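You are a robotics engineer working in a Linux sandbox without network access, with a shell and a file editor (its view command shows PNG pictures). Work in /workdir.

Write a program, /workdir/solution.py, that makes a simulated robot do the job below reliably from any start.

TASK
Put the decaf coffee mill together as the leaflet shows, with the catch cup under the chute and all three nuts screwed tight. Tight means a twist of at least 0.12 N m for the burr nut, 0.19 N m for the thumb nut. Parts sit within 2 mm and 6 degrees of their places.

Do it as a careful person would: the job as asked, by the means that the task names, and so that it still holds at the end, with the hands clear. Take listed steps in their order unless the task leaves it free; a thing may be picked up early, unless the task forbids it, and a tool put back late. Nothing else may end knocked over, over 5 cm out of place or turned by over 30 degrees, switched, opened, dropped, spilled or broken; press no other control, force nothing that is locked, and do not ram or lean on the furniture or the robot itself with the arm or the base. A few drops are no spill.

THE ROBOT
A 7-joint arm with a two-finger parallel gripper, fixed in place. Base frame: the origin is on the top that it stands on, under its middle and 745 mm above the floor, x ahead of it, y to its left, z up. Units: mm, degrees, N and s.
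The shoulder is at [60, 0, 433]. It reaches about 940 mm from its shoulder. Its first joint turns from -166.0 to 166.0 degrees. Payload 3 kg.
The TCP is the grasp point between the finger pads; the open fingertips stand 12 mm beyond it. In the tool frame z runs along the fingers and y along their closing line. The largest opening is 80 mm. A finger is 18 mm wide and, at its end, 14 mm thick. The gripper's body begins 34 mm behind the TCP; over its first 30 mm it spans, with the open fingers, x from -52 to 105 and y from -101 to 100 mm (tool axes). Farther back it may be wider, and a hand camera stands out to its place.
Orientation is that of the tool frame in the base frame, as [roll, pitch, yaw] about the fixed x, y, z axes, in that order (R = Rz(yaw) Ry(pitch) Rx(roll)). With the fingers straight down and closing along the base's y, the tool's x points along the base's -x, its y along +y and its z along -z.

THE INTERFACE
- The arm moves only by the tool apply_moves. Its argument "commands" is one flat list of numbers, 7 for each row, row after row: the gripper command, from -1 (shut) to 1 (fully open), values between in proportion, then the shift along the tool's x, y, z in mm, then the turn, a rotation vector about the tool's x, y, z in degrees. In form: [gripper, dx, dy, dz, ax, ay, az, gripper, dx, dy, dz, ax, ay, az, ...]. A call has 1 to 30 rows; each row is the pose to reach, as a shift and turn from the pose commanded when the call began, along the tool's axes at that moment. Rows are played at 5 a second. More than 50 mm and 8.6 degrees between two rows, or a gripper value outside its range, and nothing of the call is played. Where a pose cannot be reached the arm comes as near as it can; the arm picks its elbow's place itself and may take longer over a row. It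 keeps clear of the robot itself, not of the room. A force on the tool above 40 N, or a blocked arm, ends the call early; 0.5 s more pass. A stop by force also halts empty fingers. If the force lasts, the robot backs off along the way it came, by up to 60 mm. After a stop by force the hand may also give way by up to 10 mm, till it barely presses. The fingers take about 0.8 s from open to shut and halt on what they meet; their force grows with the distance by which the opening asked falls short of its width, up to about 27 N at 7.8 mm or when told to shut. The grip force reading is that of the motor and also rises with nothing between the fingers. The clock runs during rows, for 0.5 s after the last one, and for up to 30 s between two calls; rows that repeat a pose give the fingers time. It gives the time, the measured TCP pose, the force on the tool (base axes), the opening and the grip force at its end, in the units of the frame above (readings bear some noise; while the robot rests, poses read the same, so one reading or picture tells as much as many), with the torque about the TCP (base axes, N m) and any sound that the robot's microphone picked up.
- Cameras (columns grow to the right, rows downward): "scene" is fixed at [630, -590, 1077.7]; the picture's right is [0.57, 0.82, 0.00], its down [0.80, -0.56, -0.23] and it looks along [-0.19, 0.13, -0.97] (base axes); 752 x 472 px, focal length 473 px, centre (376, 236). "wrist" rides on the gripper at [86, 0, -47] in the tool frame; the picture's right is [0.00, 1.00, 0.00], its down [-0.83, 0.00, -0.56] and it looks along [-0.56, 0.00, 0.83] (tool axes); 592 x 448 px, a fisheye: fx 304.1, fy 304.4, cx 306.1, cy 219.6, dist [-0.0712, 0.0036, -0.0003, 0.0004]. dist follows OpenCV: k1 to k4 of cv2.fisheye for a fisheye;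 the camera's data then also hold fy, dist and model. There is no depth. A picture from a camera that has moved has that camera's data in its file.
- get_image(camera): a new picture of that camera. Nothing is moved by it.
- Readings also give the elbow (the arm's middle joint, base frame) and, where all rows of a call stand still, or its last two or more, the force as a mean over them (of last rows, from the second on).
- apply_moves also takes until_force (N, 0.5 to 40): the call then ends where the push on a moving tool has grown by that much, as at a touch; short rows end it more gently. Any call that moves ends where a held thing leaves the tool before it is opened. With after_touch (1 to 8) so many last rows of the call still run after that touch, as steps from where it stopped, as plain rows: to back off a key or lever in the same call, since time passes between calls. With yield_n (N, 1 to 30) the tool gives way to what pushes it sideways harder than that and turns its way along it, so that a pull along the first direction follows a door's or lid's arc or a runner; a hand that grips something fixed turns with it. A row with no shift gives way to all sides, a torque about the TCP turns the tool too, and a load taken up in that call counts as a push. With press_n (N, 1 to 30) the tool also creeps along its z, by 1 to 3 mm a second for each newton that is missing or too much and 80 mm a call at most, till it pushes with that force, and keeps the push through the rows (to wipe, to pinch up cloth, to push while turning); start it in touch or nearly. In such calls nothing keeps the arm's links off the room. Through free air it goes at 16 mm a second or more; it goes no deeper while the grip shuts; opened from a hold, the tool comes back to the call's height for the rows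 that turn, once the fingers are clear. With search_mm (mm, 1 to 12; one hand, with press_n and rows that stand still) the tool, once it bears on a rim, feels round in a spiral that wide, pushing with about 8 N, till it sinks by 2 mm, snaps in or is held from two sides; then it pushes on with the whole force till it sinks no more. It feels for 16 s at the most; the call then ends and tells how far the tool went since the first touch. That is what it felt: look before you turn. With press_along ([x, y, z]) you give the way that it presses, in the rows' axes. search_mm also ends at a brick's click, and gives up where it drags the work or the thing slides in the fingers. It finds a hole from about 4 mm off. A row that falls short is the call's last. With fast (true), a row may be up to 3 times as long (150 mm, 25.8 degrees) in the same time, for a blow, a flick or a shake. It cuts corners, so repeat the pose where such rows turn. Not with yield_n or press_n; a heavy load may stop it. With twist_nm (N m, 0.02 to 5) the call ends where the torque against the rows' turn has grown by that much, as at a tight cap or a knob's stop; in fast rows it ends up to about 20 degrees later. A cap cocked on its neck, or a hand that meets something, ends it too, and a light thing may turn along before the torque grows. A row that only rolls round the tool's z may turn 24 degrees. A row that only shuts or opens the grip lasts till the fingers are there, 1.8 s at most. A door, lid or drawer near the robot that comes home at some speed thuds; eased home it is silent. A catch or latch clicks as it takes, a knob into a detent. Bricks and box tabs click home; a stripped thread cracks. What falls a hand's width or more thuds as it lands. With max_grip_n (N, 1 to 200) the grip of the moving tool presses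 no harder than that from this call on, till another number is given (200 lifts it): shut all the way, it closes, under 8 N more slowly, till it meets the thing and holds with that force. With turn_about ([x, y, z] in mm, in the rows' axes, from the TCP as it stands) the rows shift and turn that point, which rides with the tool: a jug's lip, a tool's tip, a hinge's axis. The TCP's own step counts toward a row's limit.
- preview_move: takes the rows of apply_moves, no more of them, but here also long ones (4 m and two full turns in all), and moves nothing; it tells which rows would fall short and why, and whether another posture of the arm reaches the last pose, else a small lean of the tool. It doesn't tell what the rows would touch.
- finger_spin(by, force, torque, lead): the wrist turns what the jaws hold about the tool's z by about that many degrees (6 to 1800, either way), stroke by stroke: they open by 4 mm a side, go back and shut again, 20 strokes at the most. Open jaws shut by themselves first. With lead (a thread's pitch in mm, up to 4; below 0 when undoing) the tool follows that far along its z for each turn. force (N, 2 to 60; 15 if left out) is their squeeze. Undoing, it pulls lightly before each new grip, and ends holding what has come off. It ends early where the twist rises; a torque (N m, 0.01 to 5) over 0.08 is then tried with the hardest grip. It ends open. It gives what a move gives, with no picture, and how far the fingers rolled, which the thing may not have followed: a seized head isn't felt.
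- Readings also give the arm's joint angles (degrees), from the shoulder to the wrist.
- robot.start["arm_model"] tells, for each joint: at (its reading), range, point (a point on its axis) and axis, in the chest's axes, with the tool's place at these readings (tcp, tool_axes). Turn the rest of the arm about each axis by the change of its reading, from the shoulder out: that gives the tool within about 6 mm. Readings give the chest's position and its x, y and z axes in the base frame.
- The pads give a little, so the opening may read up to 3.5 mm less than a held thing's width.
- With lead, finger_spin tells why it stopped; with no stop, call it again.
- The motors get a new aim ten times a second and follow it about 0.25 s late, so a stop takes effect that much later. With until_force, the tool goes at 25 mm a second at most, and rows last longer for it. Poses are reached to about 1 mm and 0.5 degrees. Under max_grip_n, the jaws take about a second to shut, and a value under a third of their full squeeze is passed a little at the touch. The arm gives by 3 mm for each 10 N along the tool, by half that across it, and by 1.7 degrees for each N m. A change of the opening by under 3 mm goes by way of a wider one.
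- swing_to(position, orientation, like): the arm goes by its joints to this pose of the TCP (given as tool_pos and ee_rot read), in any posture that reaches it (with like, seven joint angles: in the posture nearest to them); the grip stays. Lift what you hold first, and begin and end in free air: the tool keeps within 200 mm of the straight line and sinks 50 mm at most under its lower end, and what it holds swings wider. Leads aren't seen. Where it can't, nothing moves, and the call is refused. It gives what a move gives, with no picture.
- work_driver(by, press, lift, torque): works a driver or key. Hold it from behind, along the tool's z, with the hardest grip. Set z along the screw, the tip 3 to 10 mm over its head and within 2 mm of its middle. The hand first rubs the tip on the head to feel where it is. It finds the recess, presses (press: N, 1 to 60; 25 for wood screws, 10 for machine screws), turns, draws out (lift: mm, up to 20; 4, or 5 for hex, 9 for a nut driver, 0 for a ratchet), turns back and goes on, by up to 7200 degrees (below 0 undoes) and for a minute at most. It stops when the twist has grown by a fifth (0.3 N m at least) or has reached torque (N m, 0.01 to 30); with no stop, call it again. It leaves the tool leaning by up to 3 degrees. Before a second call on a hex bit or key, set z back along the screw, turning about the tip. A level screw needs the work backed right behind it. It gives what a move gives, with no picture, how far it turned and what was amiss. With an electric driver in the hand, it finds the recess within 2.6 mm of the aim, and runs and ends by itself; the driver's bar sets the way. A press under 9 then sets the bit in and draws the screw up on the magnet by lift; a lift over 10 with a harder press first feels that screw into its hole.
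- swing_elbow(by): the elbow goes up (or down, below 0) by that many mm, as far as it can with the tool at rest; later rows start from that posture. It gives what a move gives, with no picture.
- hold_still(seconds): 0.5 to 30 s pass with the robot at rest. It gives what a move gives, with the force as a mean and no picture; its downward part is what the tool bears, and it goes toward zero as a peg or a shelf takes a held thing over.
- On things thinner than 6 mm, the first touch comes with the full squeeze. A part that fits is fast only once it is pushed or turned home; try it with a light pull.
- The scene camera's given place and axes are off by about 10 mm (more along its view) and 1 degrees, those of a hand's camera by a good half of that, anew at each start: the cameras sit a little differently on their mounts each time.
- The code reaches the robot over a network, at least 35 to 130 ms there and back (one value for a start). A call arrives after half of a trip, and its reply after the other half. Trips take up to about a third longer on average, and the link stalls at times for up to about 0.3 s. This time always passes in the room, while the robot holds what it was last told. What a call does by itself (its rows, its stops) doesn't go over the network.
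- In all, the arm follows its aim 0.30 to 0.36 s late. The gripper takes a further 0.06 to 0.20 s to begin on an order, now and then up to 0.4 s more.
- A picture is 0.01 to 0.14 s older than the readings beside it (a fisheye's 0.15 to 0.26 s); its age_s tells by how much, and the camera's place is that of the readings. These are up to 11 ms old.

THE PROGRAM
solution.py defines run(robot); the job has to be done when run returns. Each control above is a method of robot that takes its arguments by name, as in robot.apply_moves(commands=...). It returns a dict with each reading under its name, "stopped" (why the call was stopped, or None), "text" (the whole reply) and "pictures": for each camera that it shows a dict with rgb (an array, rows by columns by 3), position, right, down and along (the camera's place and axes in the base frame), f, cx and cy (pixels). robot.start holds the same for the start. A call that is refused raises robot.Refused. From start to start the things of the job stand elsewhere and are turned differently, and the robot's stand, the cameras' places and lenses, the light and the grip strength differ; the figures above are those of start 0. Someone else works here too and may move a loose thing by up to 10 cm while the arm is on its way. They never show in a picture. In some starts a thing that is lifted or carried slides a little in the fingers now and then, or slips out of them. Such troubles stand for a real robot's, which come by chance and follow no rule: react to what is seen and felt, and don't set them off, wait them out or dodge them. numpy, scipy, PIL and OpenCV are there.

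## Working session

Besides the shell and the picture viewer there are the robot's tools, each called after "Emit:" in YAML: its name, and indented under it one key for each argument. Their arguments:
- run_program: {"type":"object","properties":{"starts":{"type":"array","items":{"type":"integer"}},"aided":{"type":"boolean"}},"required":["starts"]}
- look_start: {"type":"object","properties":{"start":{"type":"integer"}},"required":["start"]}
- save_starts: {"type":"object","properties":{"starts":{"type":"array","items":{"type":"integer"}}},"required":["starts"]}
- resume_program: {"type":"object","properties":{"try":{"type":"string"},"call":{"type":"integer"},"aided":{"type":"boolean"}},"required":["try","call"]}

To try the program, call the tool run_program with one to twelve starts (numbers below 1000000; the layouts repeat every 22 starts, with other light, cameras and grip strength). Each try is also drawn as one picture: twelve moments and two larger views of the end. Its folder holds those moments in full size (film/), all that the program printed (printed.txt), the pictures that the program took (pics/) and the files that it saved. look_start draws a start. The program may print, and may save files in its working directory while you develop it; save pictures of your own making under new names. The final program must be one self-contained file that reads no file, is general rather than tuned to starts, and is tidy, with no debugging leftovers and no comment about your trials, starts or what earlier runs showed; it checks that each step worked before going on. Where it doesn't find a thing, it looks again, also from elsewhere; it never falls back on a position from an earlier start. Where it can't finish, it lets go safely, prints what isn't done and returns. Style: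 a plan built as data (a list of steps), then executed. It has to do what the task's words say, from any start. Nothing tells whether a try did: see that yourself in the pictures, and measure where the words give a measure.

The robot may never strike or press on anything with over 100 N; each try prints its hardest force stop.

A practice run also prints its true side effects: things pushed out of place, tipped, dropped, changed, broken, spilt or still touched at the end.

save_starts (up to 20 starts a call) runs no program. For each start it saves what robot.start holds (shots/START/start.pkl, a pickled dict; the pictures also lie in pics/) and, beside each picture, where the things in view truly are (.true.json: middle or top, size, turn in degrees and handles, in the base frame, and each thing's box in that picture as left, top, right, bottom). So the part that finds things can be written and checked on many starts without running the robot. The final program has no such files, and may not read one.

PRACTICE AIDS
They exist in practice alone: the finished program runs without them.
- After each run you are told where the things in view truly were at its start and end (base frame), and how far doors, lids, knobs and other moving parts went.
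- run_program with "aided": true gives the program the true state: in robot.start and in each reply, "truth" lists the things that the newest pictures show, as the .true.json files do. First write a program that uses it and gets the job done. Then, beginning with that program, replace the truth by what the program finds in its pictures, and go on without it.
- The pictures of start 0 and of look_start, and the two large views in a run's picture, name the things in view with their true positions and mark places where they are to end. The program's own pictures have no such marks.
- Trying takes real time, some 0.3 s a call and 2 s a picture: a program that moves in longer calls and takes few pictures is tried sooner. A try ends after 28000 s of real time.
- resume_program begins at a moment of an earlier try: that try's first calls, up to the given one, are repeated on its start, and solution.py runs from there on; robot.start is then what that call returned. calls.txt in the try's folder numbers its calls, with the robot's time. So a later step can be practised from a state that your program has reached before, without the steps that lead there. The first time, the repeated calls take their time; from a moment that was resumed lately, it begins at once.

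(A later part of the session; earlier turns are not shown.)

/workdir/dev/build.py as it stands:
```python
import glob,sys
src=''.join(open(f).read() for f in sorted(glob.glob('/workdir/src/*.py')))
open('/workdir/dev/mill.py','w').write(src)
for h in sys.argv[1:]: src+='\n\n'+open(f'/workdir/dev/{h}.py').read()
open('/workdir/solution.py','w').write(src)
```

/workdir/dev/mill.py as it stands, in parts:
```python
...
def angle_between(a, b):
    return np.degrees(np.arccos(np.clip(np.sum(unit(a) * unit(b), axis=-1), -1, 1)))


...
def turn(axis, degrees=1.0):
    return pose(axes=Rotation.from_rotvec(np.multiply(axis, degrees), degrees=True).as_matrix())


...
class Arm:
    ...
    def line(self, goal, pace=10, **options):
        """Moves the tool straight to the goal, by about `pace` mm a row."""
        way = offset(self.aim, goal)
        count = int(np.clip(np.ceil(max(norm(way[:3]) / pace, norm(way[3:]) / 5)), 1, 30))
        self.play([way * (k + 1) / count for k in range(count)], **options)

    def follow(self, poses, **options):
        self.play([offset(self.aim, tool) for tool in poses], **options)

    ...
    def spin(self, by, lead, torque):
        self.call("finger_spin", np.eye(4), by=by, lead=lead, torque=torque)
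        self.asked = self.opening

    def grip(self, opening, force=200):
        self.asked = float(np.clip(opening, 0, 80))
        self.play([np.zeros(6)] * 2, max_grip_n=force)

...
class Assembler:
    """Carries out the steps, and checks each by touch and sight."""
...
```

Emit:
run_program:
  starts: [121,122,123,124,125,126,127,128,129,130,131]

```text
start 121: the program ran to its end; ended at 1715 s after 631 calls; force stops 0; side effects: none; picture: runs/029_start121/film.png
truly, at the start (base frame, mm): catch cup middle [784.0, -181.0, 43.0], turned 166.0 degrees; sweeper wheel middle [680.0, -32.0, 20.0], turned -46.0 degrees; cone burr middle [368.0, 51.0, 22.0], turned -160.0 degrees; burr chamber middle [689.0, -319.0, 28.0], turned 21.0 degrees; ring burr middle [540.0, -265.0, 23.0], turned 179.0 degrees; bridge plate middle [315.0, 18.0, 28.0], turned 135.0 degrees; spring middle [417.0, 109.0, 35.0], turned 137.0 degrees; spring middle [547.0, 109.0, 35.0], turned 70.0 degrees; hopper middle [237.0, 110.0, 52.0], turned 135.0 degrees; hopper lid middle [303.0, 189.0, 28.0], turned 152.0 degrees; burr nut middle [588.0, -155.0, 20.0], turned -64.0 degrees; thumb nut middle [364.0, 250.0, 19.0], turned -8.0 degrees; thumb nut middle [237.0, 236.0, 7.0], turned -40.0 degrees; coffee mill leaflet middle [345.0, -364.0, 133.0], turned 137.0 degrees; mill base middle [460.0, -70.0, 100.0], turned 135.0 degrees; blue parts board middle [488.0, -42.0, 14.0], turned 135.0 degrees
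truly, at the end (base frame, mm): catch cup middle [489.0, -41.0, 58.0], turned -149.0 degrees; burr chamber middle [450.0, -79.0, 136.0], turned 135.0 degrees; ring burr middle [438.0, -91.0, 155.0], turned -90.0 degrees; bridge plate middle [439.0, -92.0, 170.0], turned -45.0 degrees; hopper middle [439.0, -92.0, 206.0], turned 105.0 degrees; hopper lid middle [438.0, -92.0, 254.0], turned 2.0 degrees; thumb nut middle [469.0, -123.0, 181.0], turned -91.0 degrees; thumb nut middle [407.0, -61.0, 181.0], turned -158.0 degrees; mill base middle [460.0, -70.0, 100.0], turned 135.0 degrees; blue parts board middle [488.0, -42.0, 14.0], turned 135.0 degrees; coffee mill leaflet middle [345.0, -364.0, 133.0], turned 137.0 degrees
Done: set the catch cup into its ring
Done: slide the sweeper wheel onto the shaft
Done: slide the cone burr onto the shaft
Done: screw the burr nut onto the shaft
Done: set the burr chamber on, its chute over the cup
Trouble: the ring burr is no longer where it was
Done: set the ring burr into the chamber
Done: slide a spring onto the left post
Done: slide a spring onto the right post
Done: slide the bridge plate onto both posts
Done: screw a thumb nut onto the left post
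Done: screw a thumb nut onto the right post
Done: set the hopper into the bridge plate
Done: put the lid on the hopper

start 122: the program ran to its end; ended at 1566 s after 575 calls; force stops 0; side effects: none; picture: runs/029_start122/film.png
truly, at the start (base frame, mm): catch cup middle [654.0, 237.0, 43.0], turned 96.0 degrees; sweeper wheel middle [689.0, 460.0, 20.0], turned 34.0 degrees; cone burr middle [612.0, 481.0, 15.0], turned 95.0 degrees; burr chamber middle [520.0, 244.0, 28.0], turned 95.0 degrees; ring burr middle [691.0, 352.0, 23.0], turned 161.0 degrees; bridge plate middle [210.0, 235.0, 28.0], turned 180.0 degrees; spring middle [443.0, 447.0, 35.0], turned -178.0 degrees; spring middle [259.0, 362.0, 35.0], turned 156.0 degrees; hopper middle [240.0, 136.0, 40.0], turned 34.0 degrees; hopper lid middle [2.0, 397.0, 22.0], turned 102.0 degrees; burr nut middle [499.0, 444.0, 20.0], turned -137.0 degrees; thumb nut middle [334.0, 474.0, 12.0], turned 157.0 degrees; thumb nut middle [187.0, 340.0, 19.0], turned 56.0 degrees; mill base middle [375.0, 276.0, 100.0], turned 180.0 degrees; blue parts board middle [375.0, 315.0, 14.0], turned 180.0 degrees; coffee mill leaflet middle [595.0, 12.0, 133.0], turned -179.0 degrees
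truly, at the end (base frame, mm): catch cup middle [374.0, 317.0, 58.0], turned 156.0 degrees; burr chamber middle [375.0, 263.0, 136.0], turned 180.0 degrees; ring burr middle [375.0, 245.0, 155.0], turned -120.0 degrees; bridge plate middle [375.0, 246.0, 170.0], turned 0.0 degrees; hopper middle [375.0, 245.0, 206.0], turned 64.0 degrees; hopper lid middle [375.0, 246.0, 254.0], turned 132.0 degrees; thumb nut middle [331.0, 245.0, 181.0], turned -158.0 degrees; thumb nut middle [419.0, 245.0, 181.0], turned 41.0 degrees; mill base middle [375.0, 276.0, 100.0], turned 180.0 degrees; coffee mill leaflet middle [595.0, 12.0, 133.0], turned -179.0 degrees; blue parts board middle [375.0, 315.0, 14.0], turned 180.0 degrees
Done: set the catch cup into its ring
Done: slide the sweeper wheel onto the shaft
Done: slide the cone burr onto the shaft
Done: screw the burr nut onto the shaft
Done: set the burr chamber on, its chute over the cup
Done: set the ring burr into the chamber
Done: slide a spring onto the left post
Trouble: the spring slipped out of the fingers
Done: slide a spring onto the right post
Done: slide the bridge plate onto both posts
Done: screw a thumb nut onto the left post
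Trouble: the thumb nut slipped out of the fingers
Done: screw a thumb nut onto the right post
Done: set the hopper into the bridge plate
Done: put the lid on the hopper

start 123: the program ran to its end; ended at 1703 s after 589 calls; force stops 0; side effects: none; picture: runs/029_start123/film.png
truly, at the start (base frame, mm): catch cup middle [293.0, -690.0, 43.0], turned -87.0 degrees; sweeper wheel middle [435.0, -685.0, 20.0], turned -70.0 degrees; cone burr middle [477.0, -255.0, 16.0], turned 123.0 degrees; burr chamber middle [448.0, -457.0, 28.0], turned -152.0 degrees; ring burr middle [421.0, -349.0, 23.0], turned 106.0 degrees; bridge plate middle [235.0, -210.0, 28.0], turned 90.0 degrees; spring middle [261.0, -63.0, 35.0], turned 162.0 degrees; spring middle [310.0, -80.0, 35.0], turned 145.0 degrees; hopper middle [410.0, 49.0, 28.0], turned 179.0 degrees; hopper lid middle [332.0, -16.0, 25.0], turned 97.0 degrees; burr nut middle [209.0, -504.0, 20.0], turned 4.0 degrees; thumb nut middle [406.0, -116.0, 19.0], turned -42.0 degrees; thumb nut middle [151.0, -363.0, 7.0], turned 172.0 degrees
truly, at the end (base frame, mm): catch cup middle [318.0, -375.0, 58.0], turned 3.0 degrees; burr chamber middle [262.0, -375.0, 136.0], turned 90.0 degrees; ring burr middle [245.0, -375.0, 155.0], turned -15.0 degrees; bridge plate middle [245.0, -376.0, 170.0], turned 89.0 degrees; hopper middle [245.0, -375.0, 206.0], turned -161.0 degrees; hopper lid middle [244.0, -375.0, 254.0], turned 128.0 degrees; thumb nut middle [244.0, -419.0, 181.0], turned 55.0 degrees; thumb nut middle [245.0, -331.0, 181.0], turned -171.0 degrees; mill base middle [276.0, -375.0, 100.0], turned 90.0 degrees; blue parts board middle [315.0, -375.0, 14.0], turned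 90.0 degrees; coffee mill leaflet middle [-10.0, -577.0, 133.0], turned 100.0 degrees
Done: set the catch cup into its ring
Done: slide the sweeper wheel onto the shaft
Done: slide the cone burr onto the shaft
Done: screw the burr nut onto the shaft
Done: set the burr chamber on, its chute over the cup
Done: set the ring burr into the chamber
Done: slide a spring onto the left post
Done: slide a spring onto the right post
Done: slide the bridge plate onto both posts
Done: screw a thumb nut onto the left post
Done: screw a thumb nut onto the right post
Done: set the hopper into the bridge plate
Done: put the lid on the hopper

start 124: the program ran to its end; ended at 4583 s after 2125 calls; force stops 0; side effects: none; picture: runs/029_start124/film.png
truly, at the start (base frame, mm): catch cup middle [404.0, -744.0, 43.0], turned 161.0 degrees; sweeper wheel middle [408.0, -537.0, 20.0], turned 144.0 degrees; cone burr middle [217.0, -732.0, 22.0], turned -81.0 degrees; burr chamber middle [301.0, -683.0, 28.0], turned -109.0 degrees; ring burr middle [175.0, -660.0, 23.0], turned 115.0 degrees; bridge plate middle [185.0, -260.0, 28.0], turned 90.0 degrees; spring middle [370.0, -262.0, 35.0], turned 63.0 degrees; spring middle [249.0, -54.0, 23.0], turned -56.0 degrees; hopper middle [263.0, -296.0, 52.0], turned 94.0 degrees; hopper lid middle [399.0, -115.0, 28.0], turned 44.0 degrees; burr nut middle [428.0, -379.0, 8.0], turned -144.0 degrees; thumb nut middle [357.0, -379.0, 19.0], turned -133.0 degrees; thumb nut middle [90.0, -298.0, 7.0], turned -22.0 degrees; mill base middle [226.0, -425.0, 100.0], turned 90.0 degrees; blue parts board middle [265.0, -425.0, 14.0], turned 90.0 degrees
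truly, at the end (base frame, mm): catch cup middle [268.0, -424.0, 58.0], turned 26.0 degrees; cone burr middle [195.0, -425.0, 152.0], turned -156.0 degrees; burr chamber middle [212.0, -425.0, 136.0], turned 89.0 degrees; ring burr middle [194.0, -425.0, 155.0], turned 100.0 degrees; bridge plate middle [195.0, -425.0, 170.0], turned 90.0 degrees; spring middle [194.0, -469.0, 143.0], turned -88.0 degrees; hopper middle [307.0, -166.0, 52.0], turned -11.0 degrees; hopper lid middle [399.0, -115.0, 28.0], turned 44.0 degrees; burr nut middle [195.0, -425.0, 170.0], turned 147.0 degrees; thumb nut middle [195.0, -469.0, 181.0], turned 95.0 degrees; thumb nut middle [220.0, -468.0, 34.0], turned 18.0 degrees; mill base middle [226.0, -425.0, 100.0], turned 90.0 degrees; blue parts board middle [265.0, -425.0, 14.0], turned 90.0 degrees; coffee mill leaflet middle [-47.0, -698.0, 133.0], turned 101.0 degrees
Done: set the catch cup into its ring
Done: slide the sweeper wheel onto the shaft
Done: slide the cone burr onto the shaft
Trouble: the hand met something on its way to the burr nut
Done: screw the burr nut onto the shaft
Done: set the burr chamber on, its chute over the cup
Done: set the ring burr into the chamber
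Done: slide a spring onto the left post
Trouble: the held thing left the tool
Trouble: the fingers missed the spring
Trouble: the fingers missed the spring
Trouble: the fingers missed the spring
Trouble: the fingers missed the spring
Trouble: the fingers missed the spring
Trouble: the fingers missed the spring
Trouble: the fingers missed the spring
Done: slide a spring onto the right post
Done: slide the bridge plate onto both posts
Trouble: the thumb nut slipped out of the fingers
Trouble: the held thing left the tool
Trouble: the thumb nut slipped out of the fingers
Trouble: the fingers missed the thumb nut
Trouble: the fingers missed the thumb nut
Trouble: the fingers missed the thumb nut
Trouble: the fingers missed the thumb nut
Done: screw a thumb nut onto the left post
Trouble: the hand met something on its way to the thumb nut
Trouble: the hand met something on its way to the thumb nut
Trouble: the hand met something on its way to the thumb nut
Trouble: the fingers missed the thumb nut
Trouble: the hand met something on its way to the thumb nut
Trouble: the hand met something on its way to the thumb nut
Trouble: the thumb nut can't be taken
Trouble: the hand met something on its way to the thumb nut
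Trouble: the hand met something on its way to the thumb nut
Trouble: the thumb nut can't be taken
Trouble: the thumb nut can't be taken
Trouble: the thumb nut can't be taken
Trouble: the thumb nut can't be taken
Trouble: the fingers missed the thumb nut
Stopped: the thumb nut could not be put on
Not done: screw a thumb nut onto the right post
Not done: set the hopper into the bridge plate
Not done: put the lid on the hopper

start 125: the program ran to its end; ended at 1820 s after 620 calls; force stops 0; side effects: none; picture: runs/029_start125/film.png
truly, at the start (base frame, mm): catch cup middle [574.0, 268.0, 43.0], turned 23.0 degrees; sweeper wheel middle [524.0, 478.0, 15.0], turned -125.0 degrees; cone burr middle [478.0, 287.0, 22.0], turned -74.0 degrees; burr chamber middle [677.0, 286.0, 28.0], turned -110.0 degrees; ring burr middle [657.0, 463.0, 23.0], turned -14.0 degrees; bridge plate middle [210.0, 235.0, 28.0], turned 180.0 degrees; spring middle [229.0, 455.0, 35.0], turned -174.0 degrees; spring middle [367.0, 385.0, 35.0], turned 66.0 degrees; hopper middle [-36.0, 308.0, 28.0], turned -64.0 degrees; hopper lid middle [75.0, 473.0, 25.0], turned 35.0 degrees; burr nut middle [268.0, 464.0, 20.0], turned -85.0 degrees; thumb nut middle [206.0, 138.0, 7.0], turned 115.0 degrees; thumb nut middle [394.0, 487.0, 7.0], turned -146.0 degrees; mill base middle [375.0, 276.0, 100.0], turned 180.0 degrees; blue parts board middle [375.0, 315.0, 14.0], turned 180.0 degrees; coffee mill leaflet middle [631.0, 10.0, 133.0], turned -168.0 degrees
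truly, at the end (base frame, mm): catch cup middle [375.0, 317.0, 58.0], turned -107.0 degrees; burr chamber middle [375.0, 263.0, 136.0], turned -180.0 degrees; bridge plate middle [376.0, 246.0, 170.0], turned 0.0 degrees; spring middle [419.0, 245.0, 143.0], turned 3.0 degrees; hopper middle [375.0, 245.0, 206.0], turned -94.0 degrees; hopper lid middle [375.0, 246.0, 254.0], turned 171.0 degrees; thumb nut middle [419.0, 245.0, 181.0], turned -74.0 degrees; thumb nut middle [331.0, 245.0, 181.0], turned -72.0 degrees; mill base middle [375.0, 276.0, 100.0], turned 180.0 degrees; blue parts board middle [375.0, 315.0, 14.0], turned 180.0 degrees; coffee mill leaflet middle [631.0, 10.0, 133.0], turned -168.0 degrees
Trouble: the catch cup is no longer where it was
Done: set the catch cup into its ring
Done: slide the sweeper wheel onto the shaft
Done: slide the cone burr onto the shaft
Done: screw the burr nut onto the shaft
Done: set the burr chamber on, its chute over the cup
Done: set the ring burr into the chamber
Done: slide a spring onto the left post
Done: slide a spring onto the right post
Done: slide the bridge plate onto both posts
Done: screw a thumb nut onto the left post
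Done: screw a thumb nut onto the right post
Done: set the hopper into the bridge plate
Done: put the lid on the hopper

start 126: the program ran to its end; ended at 2012 s after 780 calls; force stops 0; side effects: none; picture: runs/029_start126/film.png
truly, at the start (base frame, mm): catch cup middle [480.0, 309.0, 43.0], turned 138.0 degrees; sweeper wheel middle [437.0, 257.0, 20.0], turned -36.0 degrees; cone burr middle [236.0, 243.0, 22.0], turned 161.0 degrees; burr chamber middle [316.0, 92.0, 28.0], turned 123.0 degrees; ring burr middle [184.0, 330.0, 23.0], turned -105.0 degrees; bridge plate middle [442.0, 534.0, 28.0], turned 45.0 degrees; spring middle [561.0, 303.0, 23.0], turned 135.0 degrees; spring middle [386.0, 610.0, 7.0], turned 11.0 degrees; hopper middle [289.0, 584.0, 28.0], turned -132.0 degrees; hopper lid middle [658.0, 513.0, 28.0], turned 13.0 degrees; burr nut middle [285.0, 472.0, 20.0], turned 135.0 degrees; thumb nut middle [411.0, 651.0, 7.0], turned 167.0 degrees; thumb nut middle [562.0, 627.0, 19.0], turned 179.0 degrees; mill base middle [354.0, 388.0, 100.0], turned 45.0 degrees; blue parts board middle [382.0, 361.0, 14.0], turned 45.0 degrees
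truly, at the end (base frame, mm): catch cup middle [384.0, 359.0, 58.0], turned 63.0 degrees; burr chamber middle [345.0, 398.0, 136.0], turned 45.0 degrees; ring burr middle [333.0, 410.0, 155.0], turned -151.0 degrees; bridge plate middle [333.0, 410.0, 170.0], turned -135.0 degrees; spring middle [363.0, 440.0, 143.0], turned 170.0 degrees; hopper middle [332.0, 410.0, 206.0], turned -64.0 degrees; hopper lid middle [332.0, 410.0, 254.0], turned -153.0 degrees; thumb nut middle [364.0, 441.0, 181.0], turned -62.0 degrees; thumb nut middle [301.0, 379.0, 181.0], turned 102.0 degrees; mill base middle [354.0, 388.0, 100.0], turned 45.0 degrees; blue parts board middle [382.0, 361.0, 14.0], turned 45.0 degrees
Done: set the catch cup into its ring
Done: slide the sweeper wheel onto the shaft
Done: slide the cone burr onto the shaft
Done: screw the burr nut onto the shaft
Done: set the burr chamber on, its chute over the cup
Done: set the ring burr into the chamber
Done: slide a spring onto the left post
Done: slide a spring onto the right post
Done: slide the bridge plate onto both posts
Done: screw a thumb nut onto the left post
Done: screw a thumb nut onto the right post
Done: set the hopper into the bridge plate
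Done: put the lid on the hopper

start 127: the program ran to its end; ended at 1717 s after 605 calls; force stops 0; side effects: none; picture: runs/029_start127/film.png
truly, at the start (base frame, mm): catch cup middle [318.0, -666.0, 43.0], turned 101.0 degrees; sweeper wheel middle [163.0, -563.0, 20.0], turned -70.0 degrees; cone burr middle [323.0, -764.0, 22.0], turned -82.0 degrees; burr chamber middle [229.0, -748.0, 28.0], turned 82.0 degrees; ring burr middle [229.0, -667.0, 23.0], turned 8.0 degrees; bridge plate middle [185.0, -260.0, 28.0], turned 90.0 degrees; spring middle [242.0, -137.0, 35.0], turned -146.0 degrees; spring middle [343.0, -374.0, 35.0], turned -128.0 degrees; hopper middle [86.0, -344.0, 40.0], turned 96.0 degrees; hopper lid middle [352.0, -95.0, 28.0], turned -142.0 degrees; burr nut middle [397.0, -668.0, 20.0], turned 59.0 degrees; thumb nut middle [278.0, -521.0, 19.0], turned 143.0 degrees; thumb nut middle [250.0, -42.0, 7.0], turned 112.0 degrees; mill base middle [226.0, -425.0, 100.0], turned 90.0 degrees; coffee mill leaflet middle [-77.0, -591.0, 133.0], turned 86.0 degrees; blue parts board middle [265.0, -425.0, 14.0], turned 90.0 degrees
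truly, at the end (base frame, mm): catch cup middle [266.0, -425.0, 58.0], turned -169.0 degrees; burr chamber middle [212.0, -424.0, 136.0], turned 89.0 degrees; bridge plate middle [195.0, -425.0, 170.0], turned 90.0 degrees; spring middle [194.0, -469.0, 143.0], turned -112.0 degrees; hopper middle [194.0, -425.0, 206.0], turned 51.0 degrees; hopper lid middle [195.0, -424.0, 254.0], turned 98.0 degrees; thumb nut middle [194.0, -469.0, 181.0], turned -161.0 degrees; thumb nut middle [195.0, -381.0, 181.0], turned 12.0 degrees; mill base middle [226.0, -425.0, 100.0], turned 90.0 degrees; blue parts board middle [265.0, -425.0, 14.0], turned 90.0 degrees; coffee mill leaflet middle [-77.0, -591.0, 133.0], turned 86.0 degrees
Done: set the catch cup into its ring
Done: slide the sweeper wheel onto the shaft
Done: slide the cone burr onto the shaft
Done: screw the burr nut onto the shaft
Done: set the burr chamber on, its chute over the cup
Done: set the ring burr into the chamber
Done: slide a spring onto the left post
Done: slide a spring onto the right post
Done: slide the bridge plate onto both posts
Done: screw a thumb nut onto the left post
Done: screw a thumb nut onto the right post
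Done: set the hopper into the bridge plate
Done: put the lid on the hopper

start 128: the program ran to its end; ended at 2074 s after 802 calls; force stops 0; side effects: none; picture: runs/029_start128/film.png
truly, at the start (base frame, mm): catch cup middle [646.0, 319.0, 37.0], turned 90.0 degrees; sweeper wheel middle [461.0, 239.0, 20.0], turned 108.0 degrees; cone burr middle [168.0, 300.0, 22.0], turned 41.0 degrees; burr chamber middle [299.0, 454.0, 28.0], turned 88.0 degrees; ring burr middle [537.0, 263.0, 23.0], turned 151.0 degrees; bridge plate middle [110.0, 235.0, 28.0], turned -180.0 degrees; spring middle [210.0, 461.0, 35.0], turned 97.0 degrees; spring middle [-100.0, 265.0, 7.0], turned 95.0 degrees; hopper middle [-151.0, 349.0, 28.0], turned -74.0 degrees; hopper lid middle [58.0, 487.0, 22.0], turned -105.0 degrees; burr nut middle [472.0, 290.0, 20.0], turned 91.0 degrees; thumb nut middle [254.0, 144.0, 7.0], turned 145.0 degrees; thumb nut middle [-11.0, 434.0, 19.0], turned -12.0 degrees; mill base middle [275.0, 276.0, 100.0], turned -180.0 degrees; blue parts board middle [275.0, 315.0, 14.0], turned -180.0 degrees
truly, at the end (base frame, mm): catch cup middle [276.0, 317.0, 58.0], turned -14.0 degrees; cone burr middle [275.0, 245.0, 152.0], turned -123.0 degrees; burr chamber middle [275.0, 263.0, 136.0], turned -179.0 degrees; ring burr middle [276.0, 245.0, 155.0], turned -104.0 degrees; bridge plate middle [110.0, 235.0, 28.0], turned -180.0 degrees; spring middle [210.0, 461.0, 35.0], turned 97.0 degrees; spring middle [-105.0, 228.0, 7.0], turned 102.0 degrees; hopper middle [354.0, 394.0, 52.0], turned 27.0 degrees; hopper lid middle [58.0, 488.0, 22.0], turned -105.0 degrees; burr nut middle [275.0, 245.0, 170.0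], turned 78.0 degrees; thumb nut middle [515.0, 375.0, 19.0], turned -125.0 degrees; thumb nut middle [-11.0, 434.0, 19.0], turned -12.0 degrees; mill base middle [275.0, 276.0, 100.0], turned 180.0 degrees; blue parts board middle [275.0, 315.0, 14.0], turned -180.0 degrees
Trouble: the hand met something on its way to the spring
Trouble: the hand met something on its way to the spring
Trouble: the fingers missed the spring
Trouble: the fingers missed the spring
Trouble: the spring can't be taken
Trouble: the hand met something on its way to the spring
Trouble: the hand met something on its way to the spring
Trouble: the hand met something on its way to the spring
Trouble: the hand met something on its way to the spring
Trouble: the hand met something on its way to the spring
Trouble: the spring can't be taken
Trouble: the spring can't be taken
Done: set the catch cup into its ring
Trouble: the sweeper wheel is no longer where it was
Done: slide the sweeper wheel onto the shaft
Done: slide the cone burr onto the shaft
Done: screw the burr nut onto the shaft
Done: set the burr chamber on, its chute over the cup
Done: set the ring burr into the chamber
Trouble: the hand met something on its way to the spring
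Trouble: the hand met something on its way to the spring
Trouble: the hand met something on its way to the spring
Trouble: the spring can't be taken
Trouble: the spring can't be taken
Trouble: the spring can't be taken
Trouble: the spring can't be taken
Trouble: the spring can't be taken
Trouble: the spring can't be taken
Trouble: the spring can't be taken
Trouble: the spring can't be taken
Trouble: the spring can't be taken
Trouble: the hand met something on its way to the spring
Trouble: the spring can't be taken
Stopped: the spring could not be put on
Not done: slide a spring onto the left post
Not done: slide a spring onto the right post
Not done: slide the bridge plate onto both posts
Not done: screw a thumb nut onto the left post
Not done: screw a thumb nut onto the right post
Not done: set the hopper into the bridge plate
Not done: put the lid on the hopper

start 129: the program ran to its end; ended at 2691 s after 1117 calls; force stops 0; side effects: none; picture: runs/029_start129/film.png
truly, at the start (base frame, mm): catch cup middle [616.0, 58.0, 43.0], turned -131.0 degrees; sweeper wheel middle [583.0, 164.0, 15.0], turned -152.0 degrees; cone burr middle [567.0, -201.0, 22.0], turned -130.0 degrees; burr chamber middle [526.0, -93.0, 28.0], turned -98.0 degrees; ring burr middle [295.0, -24.0, 17.0], turned 159.0 degrees; bridge plate middle [279.0, 124.0, 28.0], turned 135.0 degrees; spring middle [536.0, 84.0, 35.0], turned -172.0 degrees; spring middle [411.0, 146.0, 35.0], turned -41.0 degrees; hopper middle [201.0, 216.0, 52.0], turned 135.0 degrees; hopper lid middle [374.0, 368.0, 25.0], turned 41.0 degrees; burr nut middle [656.0, -133.0, 20.0], turned -65.0 degrees; thumb nut middle [231.0, 46.0, 7.0], turned 106.0 degrees; thumb nut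 middle [443.0, 301.0, 10.0], turned -97.0 degrees
truly, at the end (base frame, mm): catch cup middle [444.0, 71.0, 58.0], turned -81.0 degrees; burr chamber middle [408.0, 29.0, 136.0], turned 140.0 degrees; ring burr middle [397.0, 16.0, 155.0], turned 164.0 degrees; bridge plate middle [397.0, 15.0, 170.0], turned -41.0 degrees; spring middle [431.0, -12.0, 143.0], turned 134.0 degrees; spring middle [363.0, 44.0, 143.0], turned 174.0 degrees; hopper middle [201.0, 216.0, 52.0], turned 135.0 degrees; hopper lid middle [376.0, 370.0, 24.0], turned 40.0 degrees; burr nut middle [397.0, 15.0, 170.0], turned 15.0 degrees; thumb nut middle [431.0, -13.0, 181.0], turned 33.0 degrees; thumb nut middle [363.0, 44.0, 181.0], turned 149.0 degrees; mill base middle [417.0, 39.0, 100.0], turned 140.0 degrees; blue parts board middle [453.0, 64.0, 14.0], turned 135.0 degrees
Done: set the catch cup into its ring
Done: slide the sweeper wheel onto the shaft
Done: slide the cone burr onto the shaft
Done: screw the burr nut onto the shaft
Done: set the burr chamber on, its chute over the cup
Done: set the ring burr into the chamber
Done: slide a spring onto the left post
Done: slide a spring onto the right post
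Done: slide the bridge plate onto both posts
Done: screw a thumb nut onto the left post
Stopped: the thumb nut was not found
Not done: screw a thumb nut onto the right post
Not done: set the hopper into the bridge plate
Not done: put the lid on the hopper

start 130: the program ran to its end; ended at 1675 s after 629 calls; force stops 0; side effects: none; picture: runs/029_start130/film.png
truly, at the start (base frame, mm): catch cup middle [402.0, 457.0, 43.0], turned -91.0 degrees; sweeper wheel middle [592.0, 420.0, 20.0], turned 90.0 degrees; cone burr middle [297.0, 187.0, 10.0], turned -42.0 degrees; burr chamber middle [574.0, 523.0, 26.0], turned 70.0 degrees; ring burr middle [738.0, 467.0, 18.0], turned 64.0 degrees; bridge plate middle [210.0, 285.0, 28.0], turned -180.0 degrees; spring middle [187.0, 349.0, 35.0], turned 166.0 degrees; spring middle [245.0, 192.0, 23.0], turned -65.0 degrees; hopper middle [191.0, 418.0, 52.0], turned 110.0 degrees; hopper lid middle [62.0, 459.0, 28.0], turned -71.0 degrees; burr nut middle [711.0, 373.0, 20.0], turned -180.0 degrees; thumb nut middle [314.0, 540.0, 7.0], turned -173.0 degrees; thumb nut middle [232.0, 530.0, 7.0], turned 126.0 degrees
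truly, at the end (base frame, mm): catch cup middle [375.0, 367.0, 58.0], turned 113.0 degrees; burr chamber middle [374.0, 312.0, 136.0], turned 179.0 degrees; ring burr middle [374.0, 295.0, 155.0], turned -135.0 degrees; bridge plate middle [375.0, 295.0, 170.0], turned 180.0 degrees; hopper middle [375.0, 294.0, 206.0], turned 126.0 degrees; hopper lid middle [375.0, 295.0, 254.0], turned -72.0 degrees; thumb nut middle [331.0, 295.0, 181.0], turned -126.0 degrees; thumb nut middle [419.0, 295.0, 181.0], turned -110.0 degrees; mill base middle [375.0, 326.0, 100.0], turned 180.0 degrees; blue parts board middle [375.0, 365.0, 14.0], turned 180.0 degrees; coffee mill leaflet middle [666.0, 60.0, 133.0], turned 169.0 degrees
Trouble: the catch cup is no longer where it was
Done: set the catch cup into its ring
Trouble: the held thing left the tool
Done: slide the sweeper wheel onto the shaft
Done: slide the cone burr onto the shaft
Done: screw the burr nut onto the shaft
Done: set the burr chamber on, its chute over the cup
Done: set the ring burr into the chamber
Done: slide a spring onto the left post
Done: slide a spring onto the right post
Done: slide the bridge plate onto both posts
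Done: screw a thumb nut onto the left post
Done: screw a thumb nut onto the right post
Done: set the hopper into the bridge plate
Done: put the lid on the hopper

start 131: the program ran to its end; ended at 1582 s after 581 calls; force stops 0; side effects: none; picture: runs/029_start131/film.png
truly, at the start (base frame, mm): catch cup middle [284.0, -719.0, 43.0], turned 84.0 degrees; sweeper wheel middle [383.0, -518.0, 20.0], turned 25.0 degrees; cone burr middle [154.0, -562.0, 22.0], turned -85.0 degrees; burr chamber middle [405.0, -639.0, 28.0], turned -180.0 degrees; ring burr middle [203.0, -756.0, 23.0], turned 30.0 degrees; bridge plate middle [185.0, -260.0, 28.0], turned 90.0 degrees; spring middle [238.0, -547.0, 35.0], turned 79.0 degrees; spring middle [286.0, -205.0, 35.0], turned -149.0 degrees; hopper middle [230.0, -15.0, 28.0], turned -169.0 degrees; hopper lid middle [358.0, -196.0, 28.0], turned 121.0 degrees; burr nut middle [239.0, -306.0, 20.0], turned 78.0 degrees; thumb nut middle [411.0, -391.0, 19.0], turned 80.0 degrees; thumb nut middle [106.0, -391.0, 12.0], turned -82.0 degrees; mill base middle [226.0, -425.0, 100.0], turned 90.0 degrees; coffee mill leaflet middle [-66.0, -692.0, 133.0], turned 108.0 degrees
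truly, at the end (base frame, mm): catch cup middle [268.0, -425.0, 58.0], turned 168.0 degrees; burr chamber middle [212.0, -425.0, 136.0], turned 90.0 degrees; ring burr middle [196.0, -426.0, 155.0], turned -46.0 degrees; bridge plate middle [195.0, -425.0, 170.0], turned -90.0 degrees; spring middle [195.0, -469.0, 143.0], turned 95.0 degrees; spring middle [195.0, -381.0, 143.0], turned 64.0 degrees; hopper middle [195.0, -425.0, 206.0], turned -161.0 degrees; hopper lid middle [196.0, -425.0, 254.0], turned -178.0 degrees; thumb nut middle [195.0, -469.0, 181.0], turned -33.0 degrees; thumb nut middle [195.0, -381.0, 181.0], turned -163.0 degrees; mill base middle [226.0, -425.0, 100.0], turned 90.0 degrees; blue parts board middle [265.0, -425.0, 14.0], turned 90.0 degrees
Done: set the catch cup into its ring
Done: slide the sweeper wheel onto the shaft
Done: slide the cone burr onto the shaft
Done: screw the burr nut onto the shaft
Done: set the burr chamber on, its chute over the cup
Done: set the ring burr into the chamber
Done: slide a spring onto the left post
Done: slide a spring onto the right post
Done: slide the bridge plate onto both posts
Done: screw a thumb nut onto the left post
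Done: screw a thumb nut onto the right post
Done: set the hopper into the bridge plate
Done: put the lid on the hopper
```

```bash
cd /workdir; grep -n "finger_spin" runs/029_start129/calls.txt | tail -14; n=$(grep -n "finger_spin" runs/029_start129/calls.txt | tail -1 | cut -d: -f1); sed -n "$((n-22)),$((n+10))p" runs/029_start129/calls.txt; grep -n "finge" runs/024_start41/log.txt | tail -11 | cut -c1-420
```

```text
190:190 389.7 s finger_spin
191:191 434.0 s finger_spin
192:192 486.5 s finger_spin
193:193 515.2 s finger_spin
439:439 1119.7 s finger_spin
440:440 1165.8 s finger_spin
441:441 1221.3 s finger_spin
442:442 1263.9 s finger_spin
473:473 1350.3 s finger_spin
474:474 1406.3 s finger_spin
475:475 1463.8 s finger_spin
476:476 1533.9 s finger_spin
454 1279.6 s hold_still
455 1279.6 s get_image
456 1284.7 s apply_moves
457 1292.0 s swing_to
458 1293.0 s hold_still
459 1293.1 s get_image
460 1295.9 s apply_moves
461 1297.8 s apply_moves
462 1300.3 s apply_moves
463 1301.4 s hold_still
464 1301.4 s get_image
465 1305.8 s swing_to
466 1307.2 s swing_to
467 1308.5 s swing_to
468 1309.9 s swing_to
469 1310.9 s hold_still
470 1311.0 s get_image
471 1313.1 s apply_moves
472 1314.8 s apply_moves
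473 1350.3 s finger_spin
474 1406.3 s finger_spin
475 1463.8 s finger_spin
476 1533.9 s finger_spin
477 1535.8 s apply_moves
478 1537.1 s apply_moves
479 1539.9 s apply_moves
480 1541.2 s apply_moves
481 1542.7 s apply_moves
482 1543.7 s hold_still
483 1543.8 s get_image
484 1546.3 s swing_to
485 1547.4 s hold_still
486 1547.5 s get_image
512:   [2065.4] finge p=[371.89  45.78 194.14] e=[371.9  45.8 194.1] tilt=0.9 w=38.3 F=[ 1.3  0.  -0.1] Tz=0.01 {'by': 900, 'lead': 1.25, 'torque': 0.27} fingers rolled: 616.0 | strokes: 6
513:   [2132.2] finge p=[372.59  46.28 194.44] e=[372.6  46.3 194.4] tilt=1.5 w=39.1 F=[-0.1  0.2  1. ] Tz=0.0 {'by': 900, 'lead': 1.25, 'torque': 0.27} fingers rolled: 820.0 | strokes: 6
514:   [2196.4] finge p=[372.19  45.98 194.34] e=[372.2  46.  194.3] tilt=1.7 w=39.1 F=[0.3 0.7 0.4] Tz=-0.02 {'by': 900, 'lead': 1.25, 'torque': 0.27} fingers rolled: 720.0 | strokes: 5
524:   [2286.0] finge p=[372.04  45.64 195.88] e=[372.   45.6 195.9] tilt=0.3 w=39.8 F=[-0.4 -0.5  0. ] Tz=0.01 {'by': -900, 'lead': -1.25, 'torque': 0.5} fingers rolled: -800.0 | strokes: 5
525:   [2338.2] finge p=[372.04  45.44 196.08] e=[372.   45.4 196.1] tilt=0.1 w=40.1 F=[ 0.5 -0.2 -0.4] Tz=0.01 {'by': -900, 'lead': -1.25, 'torque': 0.5} fingers rolled: -196.0 | strokes: 5 | stopped: it turns too hard, or the strokes slip, at about 0.34 N m
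526:   [2410.1] finge p=[371.74  45.54 199.38] e=[371.7  45.5 199.4] tilt=0.5 w=38.1 F=[-1.  -0.7 -0.3] Tz=0.01 {'by': -900, 'lead': -1.25, 'torque': 0.5} fingers rolled: -850.0 | strokes: 6
527:   [2478.1] finge p=[371.94  45.94 201.38] e=[371.9  45.9 201.4] tilt=0.5 w=38.1 F=[-0.3 -0.7 -1.1] Tz=-0.03 {'by': -900, 'lead': -1.25, 'torque': 0.5} fingers rolled: -720.0 | strokes: 5
528:   [2543.3] finge p=[372.04  45.34 208.78] e=[372.   45.3 208.8] tilt=1.1 w=24.5 F=[-0.1 -0.1 -0.5] Tz=-0.02 {'by': -900, 'lead': -1.25, 'torque': 0.5} fingers rolled: -720.0 | strokes: 5 | stopped: it has come off its thread and is still held
559:   [2677.6] finge p=[372.63  44.25 197.22] e=[372.6  44.3 197.2] tilt=0.2 w=38.7 F=[-0.9  0.3 -0.8] Tz=0.0 {'by': 900, 'lead': 1.25, 'torque': 0.27} fingers rolled: 900.0 | strokes: 6
560:   [2747.0] finge p=[372.13  46.05 195.02] e=[372.1  46.1 195. ] tilt=0.8 w=38.7 F=[ 0.3 -0.6 -0.1] Tz=0.03 {'by': 900, 'lead': 1.25, 'torque': 0.27} fingers rolled: 900.0 | strokes: 6
561:   [2824.3] finge p=[372.33  45.25 192.82] e=[372.3  45.3 192.8] tilt=1.2 w=39.0 F=[-0.1 -1.  -0.4] Tz=-0.04 {'by': 900, 'lead': 1.25, 'torque': 0.27} fingers rolled: 604.0 | strokes: 7 | stopped: the twist at the wrist rose to the torque asked for
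```

View /workdir/runs/029_start129/film.png

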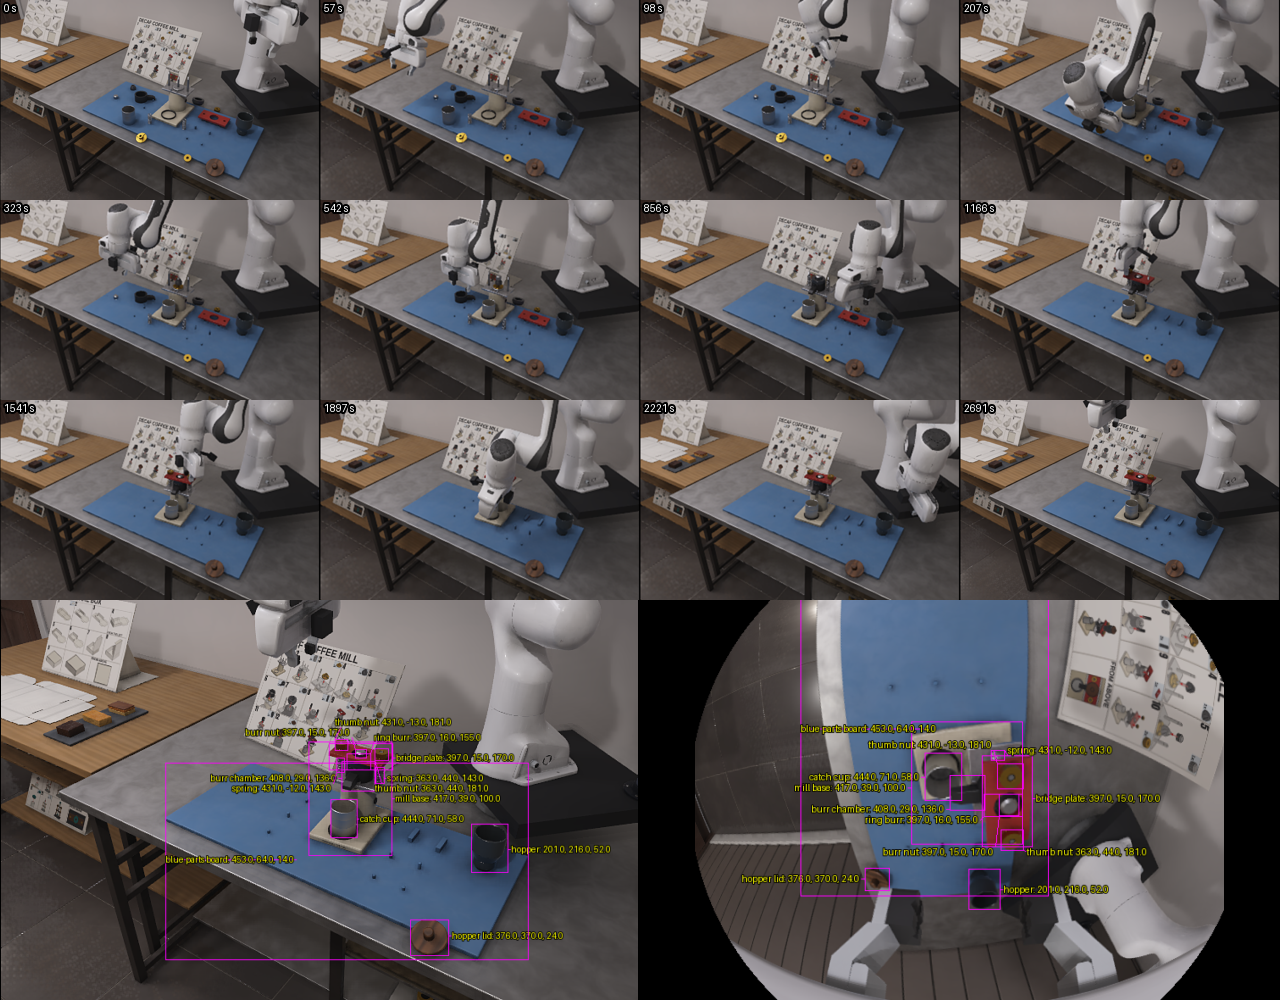

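```bash
cd /workdir && sed -n 500,516p runs/024_start41/log.txt | cut -c1-330; cat > dev/h_x1.py <<'E'
def run(robot):
    a=Assembler(robot); arm=a.arm; arm.asked=arm.opening
    def st(n):
        T=robot.get_image(camera='scene').get('truth') or []
        say(n, arm.tool[:3,3].round(1), round(angle_between(arm.tool[:3,2],-Z),1), arm.joints, arm.force, [(t['name'][:5],t['centre'],t['yaw']) for t in T if t['name'] in('mill base','thumb nut')], arm.stopped, [l for l in arm.text.split('\n') if 'rolled' in l or 'strokes' in l])
    st('start')
    arm.spin(900,1.25,0.27); st('spin')
    opening=arm.opening
    arm.line(arm.aim @ turn(Z, -30)); st('back')
    arm.grip(0); st('grip')
    arm.follow([arm.aim @ turn(Z, angle) for angle in range(1, 31)], twist_nm=0.27); st('twist')
    arm.grip(opening); st('open')
E
python3 dev/build.py h_log h_x1
```

```text
   [1719.1] swing p=[ 542.92 -125.84  229.43] e=[-0.2  0.  -0.6] tilt=0.1 w=25.3 F=[ 0.6 -0.9 -0.6] Tz=0.02 dq=3 q=[  8  13 -22 138   9  31 114]  
   [1721.6] swing p=[508.52 -67.74 229.23] e=[-0.1  0.4  0. ] tilt=1.5 w=25.3 F=[-0.7  0.6  0.3] Tz=0.0 dq=4 q=[  4   6 -12 146   6  28  51]  
   [1724.1] swing p=[467.42 -18.04 229.03] e=[-0.4  0.6 -0.4] tilt=1.9 w=25.3 F=[ 0.6 -0.5 -1.1] Tz=-0.02 dq=5 q=[  4   0  -6 155   4  26 -13]  
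   [1726.5] swing p=[421.62  19.86 228.43] e=[-0.1  0.1  0.2] tilt=1.7 w=25.3 F=[ 0.   0.3 -0.4] Tz=-0.01 dq=1 q=[  9  -6  -6 163   2  24 -78]  
   [1729.0] swing p=[372.22  45.56 224.13] e=[-0.2  0.3  0.1] tilt=0.1 w=25.3 F=[ 0.2 -0.1 -0.8] Tz=-0.02 dq=2 q=[  10  -13   -2  172   -1   21 -140]  
 look_in_hand (0s): moved [ 0. -0.  0.] turned [ 0.  0. -0.] thumb nut [371.8  46.5 212.7] tilt 0.2 sc 0.90 pic162 TRUE d=[ 0.2 -0.5 -0.7] tilt 1
   [1731.9] apply p=[372.39  45.38 208.94] e=[-0.3  0.1  0.5] tilt=0.1 w=25.3 F=[ 0.4 -0.7 -0.2] Tz=0.01 {'until_force': 5} 
   [1733.7] apply p=[372.29  45.78 200.24] e=[-0.4  0.5  3.8] tilt=0.1 w=25.3 F=[-0.7 -0.3  0. ] Tz=-0.01 {'until_force': 5} stopped in row 6: TOUCH
   [1793.6] finge p=[372.09  45.48 197.54] e=[372.1  45.5 197.5] tilt=0.7 w=39.4 F=[-0.3  0.8  0.3] Tz=0.02 {'by': 900, 'lead': 1.25, 'torque': 0.27} fingers rolled: 900.0 | strokes: 6
   [1864.5] finge p=[371.89  45.88 194.24] e=[371.9  45.9 194.2] tilt=0.8 w=39.4 F=[-1.2 -0.8  0.2] Tz=0.03 {'by': 900, 'lead': 1.25, 'torque': 0.27} fingers rolled: 900.0 | strokes: 7
   [1930.6] finge p=[372.49  46.18 192.34] e=[372.5  46.2 192.3] tilt=0.5 w=39.7 F=[-0.2  0.5  0. ] Tz=0.02 {'by': 900, 'lead': 1.25, 'torque': 0.27} fingers rolled: 650.0 | strokes: 7
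   [1993.6] finge p=[371.49  45.48 194.24] e=[371.5  45.5 194.2] tilt=0.3 w=39.7 F=[ 0.8 -0.6  0.2] Tz=0.02 {'by': 900, 'lead': 1.25, 'torque': 0.27} fingers rolled: 720.0 | strokes: 5
   [2065.4] finge p=[371.89  45.78 194.14] e=[371.9  45.8 194.1] tilt=0.9 w=38.3 F=[ 1.3  0.  -0.1] Tz=0.01 {'by': 900, 'lead': 1.25, 'torque': 0.27} fingers rolled: 616.0 | strokes: 6
   [2132.2] finge p=[372.59  46.28 194.44] e=[372.6  46.3 194.4] tilt=1.5 w=39.1 F=[-0.1  0.2  1. ] Tz=0.0 {'by': 900, 'lead': 1.25, 'torque': 0.27} fingers rolled: 820.0 | strokes: 6
   [2196.4] finge p=[372.19  45.98 194.34] e=[372.2  46.  194.3] tilt=1.7 w=39.1 F=[0.3 0.7 0.4] Tz=-0.02 {'by': 900, 'lead': 1.25, 'torque': 0.27} fingers rolled: 720.0 | strokes: 5
   [2197.7] apply p=[371.59  46.18 223.94] e=[-0.6  0.2 -0.1] tilt=1.7 w=39.1 F=[ 0.3 -0.1 -0.3] Tz=0.01  
Trouble: the thumb nut does not get tight
```

Emit:
resume_program:
  try: "029_start129"
  call: 475
  aided: true

```text
start 129: the program ran to its end; ended at 1505 s after 11 calls; force stops 0; side effects: none; picture: runs/030_start129/film.png
truly, at the start (base frame, mm): catch cup middle [616.0, 58.0, 43.0], turned -131.0 degrees; sweeper wheel middle [583.0, 164.0, 15.0], turned -152.0 degrees; cone burr middle [567.0, -201.0, 22.0], turned -130.0 degrees; burr chamber middle [526.0, -93.0, 28.0], turned -98.0 degrees; ring burr middle [295.0, -24.0, 17.0], turned 159.0 degrees; bridge plate middle [279.0, 124.0, 28.0], turned 135.0 degrees; spring middle [536.0, 84.0, 35.0], turned -172.0 degrees; spring middle [411.0, 146.0, 35.0], turned -41.0 degrees; hopper middle [201.0, 216.0, 52.0], turned 135.0 degrees; hopper lid middle [374.0, 368.0, 25.0], turned 41.0 degrees; burr nut middle [656.0, -133.0, 20.0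], turned -65.0 degrees; thumb nut middle [231.0, 46.0, 7.0], turned 106.0 degrees; thumb nut middle [443.0, 301.0, 10.0], turned -97.0 degrees
truly, at the end (base frame, mm): catch cup middle [455.0, 66.0, 58.0], turned -86.0 degrees; burr chamber middle [416.0, 27.0, 136.0], turned 135.0 degrees; ring burr middle [403.0, 15.0, 155.0], turned 158.0 degrees; bridge plate middle [403.0, 15.0, 170.0], turned -46.0 degrees; spring middle [435.0, -16.0, 143.0], turned 129.0 degrees; spring middle [372.0, 46.0, 143.0], turned 169.0 degrees; hopper middle [201.0, 216.0, 52.0], turned 135.0 degrees; hopper lid middle [376.0, 370.0, 24.0], turned 40.0 degrees; burr nut middle [403.0, 14.0, 170.0], turned 10.0 degrees; thumb nut middle [434.0, -17.0, 181.0], turned 28.0 degrees; thumb nut middle [372.0, 46.0, 181.0], turned -166.0 degrees; mill base middle [425.0, 36.0, 100.0], turned 135.0 degrees; blue parts board middle [453.0, 64.0, 14.0], turned 135.0 degrees; coffee mill leaflet middle [397.0, -355.0, 133.0], turned 127.0 degrees
start [372.   45.7 192.6] 0.9 [-27.6  -5.3  40.1 171.   11.3  13.  -33.4] [-0.1  0.   0. ] [('thumb', [434.0, -17.0, 181.0], 28.0), ('thumb', [372.0, 46.0, 182.0], 71.0), ('mill ', [425.0, 36.0, 100.0], 135.0)]  ['fingers rolled: 648.0', 'strokes: 6']
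spin [372.1  45.7 191.5] 0.9 [-25.3  -4.7  37.  170.7   8.6  13.4 -22. ] [0.4 0.3 0.5] [('thumb', [434.0, -17.0, 181.0], 28.0), ('thumb', [372.0, 46.0, 181.0], -155.0), ('mill ', [425.0, 36.0, 100.0], 135.0)] the twist at the wrist rose to the torque asked for ['fingers rolled: 189.0', 'strokes: 4']
back [372.2  45.8 191.1] 0.7 [-21.   -4.4  32.  170.8   7.   13.2 -51.3] [ 0.4 -0.5  0.5] [('thumb', [434.0, -17.0, 181.0], 28.0), ('thumb', [372.0, 46.0, 181.0], -155.0), ('mill ', [425.0, 36.0, 100.0], 135.0)]  []
grip [372.1  45.8 191.1] 0.7 [-20.9  -4.3  32.  170.7   7.2  13.3 -51.2] [-2.9  2.   8. ] [('thumb', [434.0, -17.0, 181.0], 28.0), ('thumb', [372.0, 46.0, 181.0], -155.0), ('mill ', [425.0, 36.0, 100.0], 135.0)]  []
twist [372.3  45.9 191.2] 0.7 [-21.7  -4.4  32.9 170.6   7.7  13.6 -41.2] [ 1.9 -1.1 -0.1] [('thumb', [434.0, -17.0, 181.0], 28.0), ('thumb', [372.0, 46.0, 181.0], -166.0), ('mill ', [425.0, 36.0, 100.0], 135.0)] stopped in row 13: the torque grew by the amount asked; the commanded pose is now the measured one []
open [372.3  46.  191.1] 0.8 [-21.8  -4.4  32.9 170.6   7.4  13.5 -41.3] [-0.4  0.8 -0.1] [('thumb', [434.0, -17.0, 181.0], 28.0), ('thumb', [372.0, 46.0, 181.0], -166.0), ('mill ', [425.0, 36.0, 100.0], 135.0)]  []
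```

```bash
cd /workdir && sed -i "s/    arm.spin(900,1.25,0.27); st('spin')//" dev/h_x1.py && python3 dev/build.py h_log h_x1
```

```text
(no output)
```

Emit:
resume_program:
  try: "029_start129"
  call: 476
  aided: true

```text
start 129: the program ran to its end; ended at 1541 s after 9 calls; force stops 0; side effects: none; picture: runs/031_start129/film.png
truly, at the start (base frame, mm): catch cup middle [616.0, 58.0, 43.0], turned -131.0 degrees; sweeper wheel middle [583.0, 164.0, 15.0], turned -152.0 degrees; cone burr middle [567.0, -201.0, 22.0], turned -130.0 degrees; burr chamber middle [526.0, -93.0, 28.0], turned -98.0 degrees; ring burr middle [295.0, -24.0, 17.0], turned 159.0 degrees; bridge plate middle [279.0, 124.0, 28.0], turned 135.0 degrees; spring middle [536.0, 84.0, 35.0], turned -172.0 degrees; spring middle [411.0, 146.0, 35.0], turned -41.0 degrees; hopper middle [201.0, 216.0, 52.0], turned 135.0 degrees; hopper lid middle [374.0, 368.0, 25.0], turned 41.0 degrees; burr nut middle [656.0, -133.0, 20.0], turned -65.0 degrees; thumb nut middle [231.0, 46.0, 7.0], turned 106.0 degrees; thumb nut middle [443.0, 301.0, 10.0], turned -97.0 degrees
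truly, at the end (base frame, mm): catch cup middle [443.0, 71.0, 58.0], turned -81.0 degrees; burr chamber middle [408.0, 29.0, 136.0], turned 140.0 degrees; ring burr middle [397.0, 16.0, 155.0], turned 164.0 degrees; bridge plate middle [397.0, 15.0, 170.0], turned -41.0 degrees; spring middle [431.0, -12.0, 143.0], turned 134.0 degrees; spring middle [363.0, 44.0, 143.0], turned 174.0 degrees; hopper middle [201.0, 216.0, 52.0], turned 135.0 degrees; hopper lid middle [376.0, 370.0, 24.0], turned 40.0 degrees; burr nut middle [397.0, 15.0, 170.0], turned 15.0 degrees; thumb nut middle [431.0, -13.0, 181.0], turned 33.0 degrees; thumb nut middle [363.0, 43.0, 181.0], turned 149.0 degrees; mill base middle [417.0, 39.0, 100.0], turned 140.0 degrees; blue parts board middle [453.0, 64.0, 14.0], turned 135.0 degrees; coffee mill leaflet middle [397.0, -355.0, 133.0], turned 127.0 degrees
start [374.1  40.4 193.3] 0.8 [-17.2  -4.7  27.1 171.    6.9  12.9  25.3] [-0.1  0.   0. ] [('thumb', [431.0, -13.0, 181.0], 32.0), ('thumb', [364.0, 45.0, 181.0], 148.0), ('mill ', [418.0, 39.0, 100.0], 139.0)]  ['fingers rolled: 408.0', 'strokes: 8']
back [374.2  40.6 194.1] 0.9 [-13.4  -4.8  22.9 171.    5.1  12.9  -3.4] [0.4 0.3 0.5] [('thumb', [431.0, -13.0, 181.0], 32.0), ('thumb', [364.0, 45.0, 181.0], 148.0), ('mill ', [418.0, 39.0, 100.0], 139.0)]  []
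grip [372.9  44.3 193.7] 0.8 [-13.   -4.9  23.2 171.1   5.4  13.1  -3.1] [-3.4 15.1 -0.1] [('thumb', [431.0, -13.0, 181.0], 33.0), ('thumb', [364.0, 43.0, 181.0], 149.0), ('mill ', [417.0, 39.0, 100.0], 140.0)]  []
twist [372.8  44.3 193.3] 0.4 [-12.8  -4.7  23.2 171.1   7.1  13.   -0.6] [0.  1.8 0. ] [('thumb', [431.0, -13.0, 181.0], 33.0), ('thumb', [363.0, 43.0, 181.0], 149.0), ('mill ', [417.0, 39.0, 100.0], 140.0)] stopped in row 6: the torque grew by the amount asked; the commanded pose is now the measured one []
open [372.8  44.3 193.3] 0.4 [-12.7  -4.7  23.2 171.1   7.2  13.   -0.7] [-0.3  1.4  0.2] [('thumb', [431.0, -13.0, 181.0], 33.0), ('thumb', [363.0, 43.0, 181.0], 149.0), ('mill ', [417.0, 39.0, 100.0], 140.0)]  []
```

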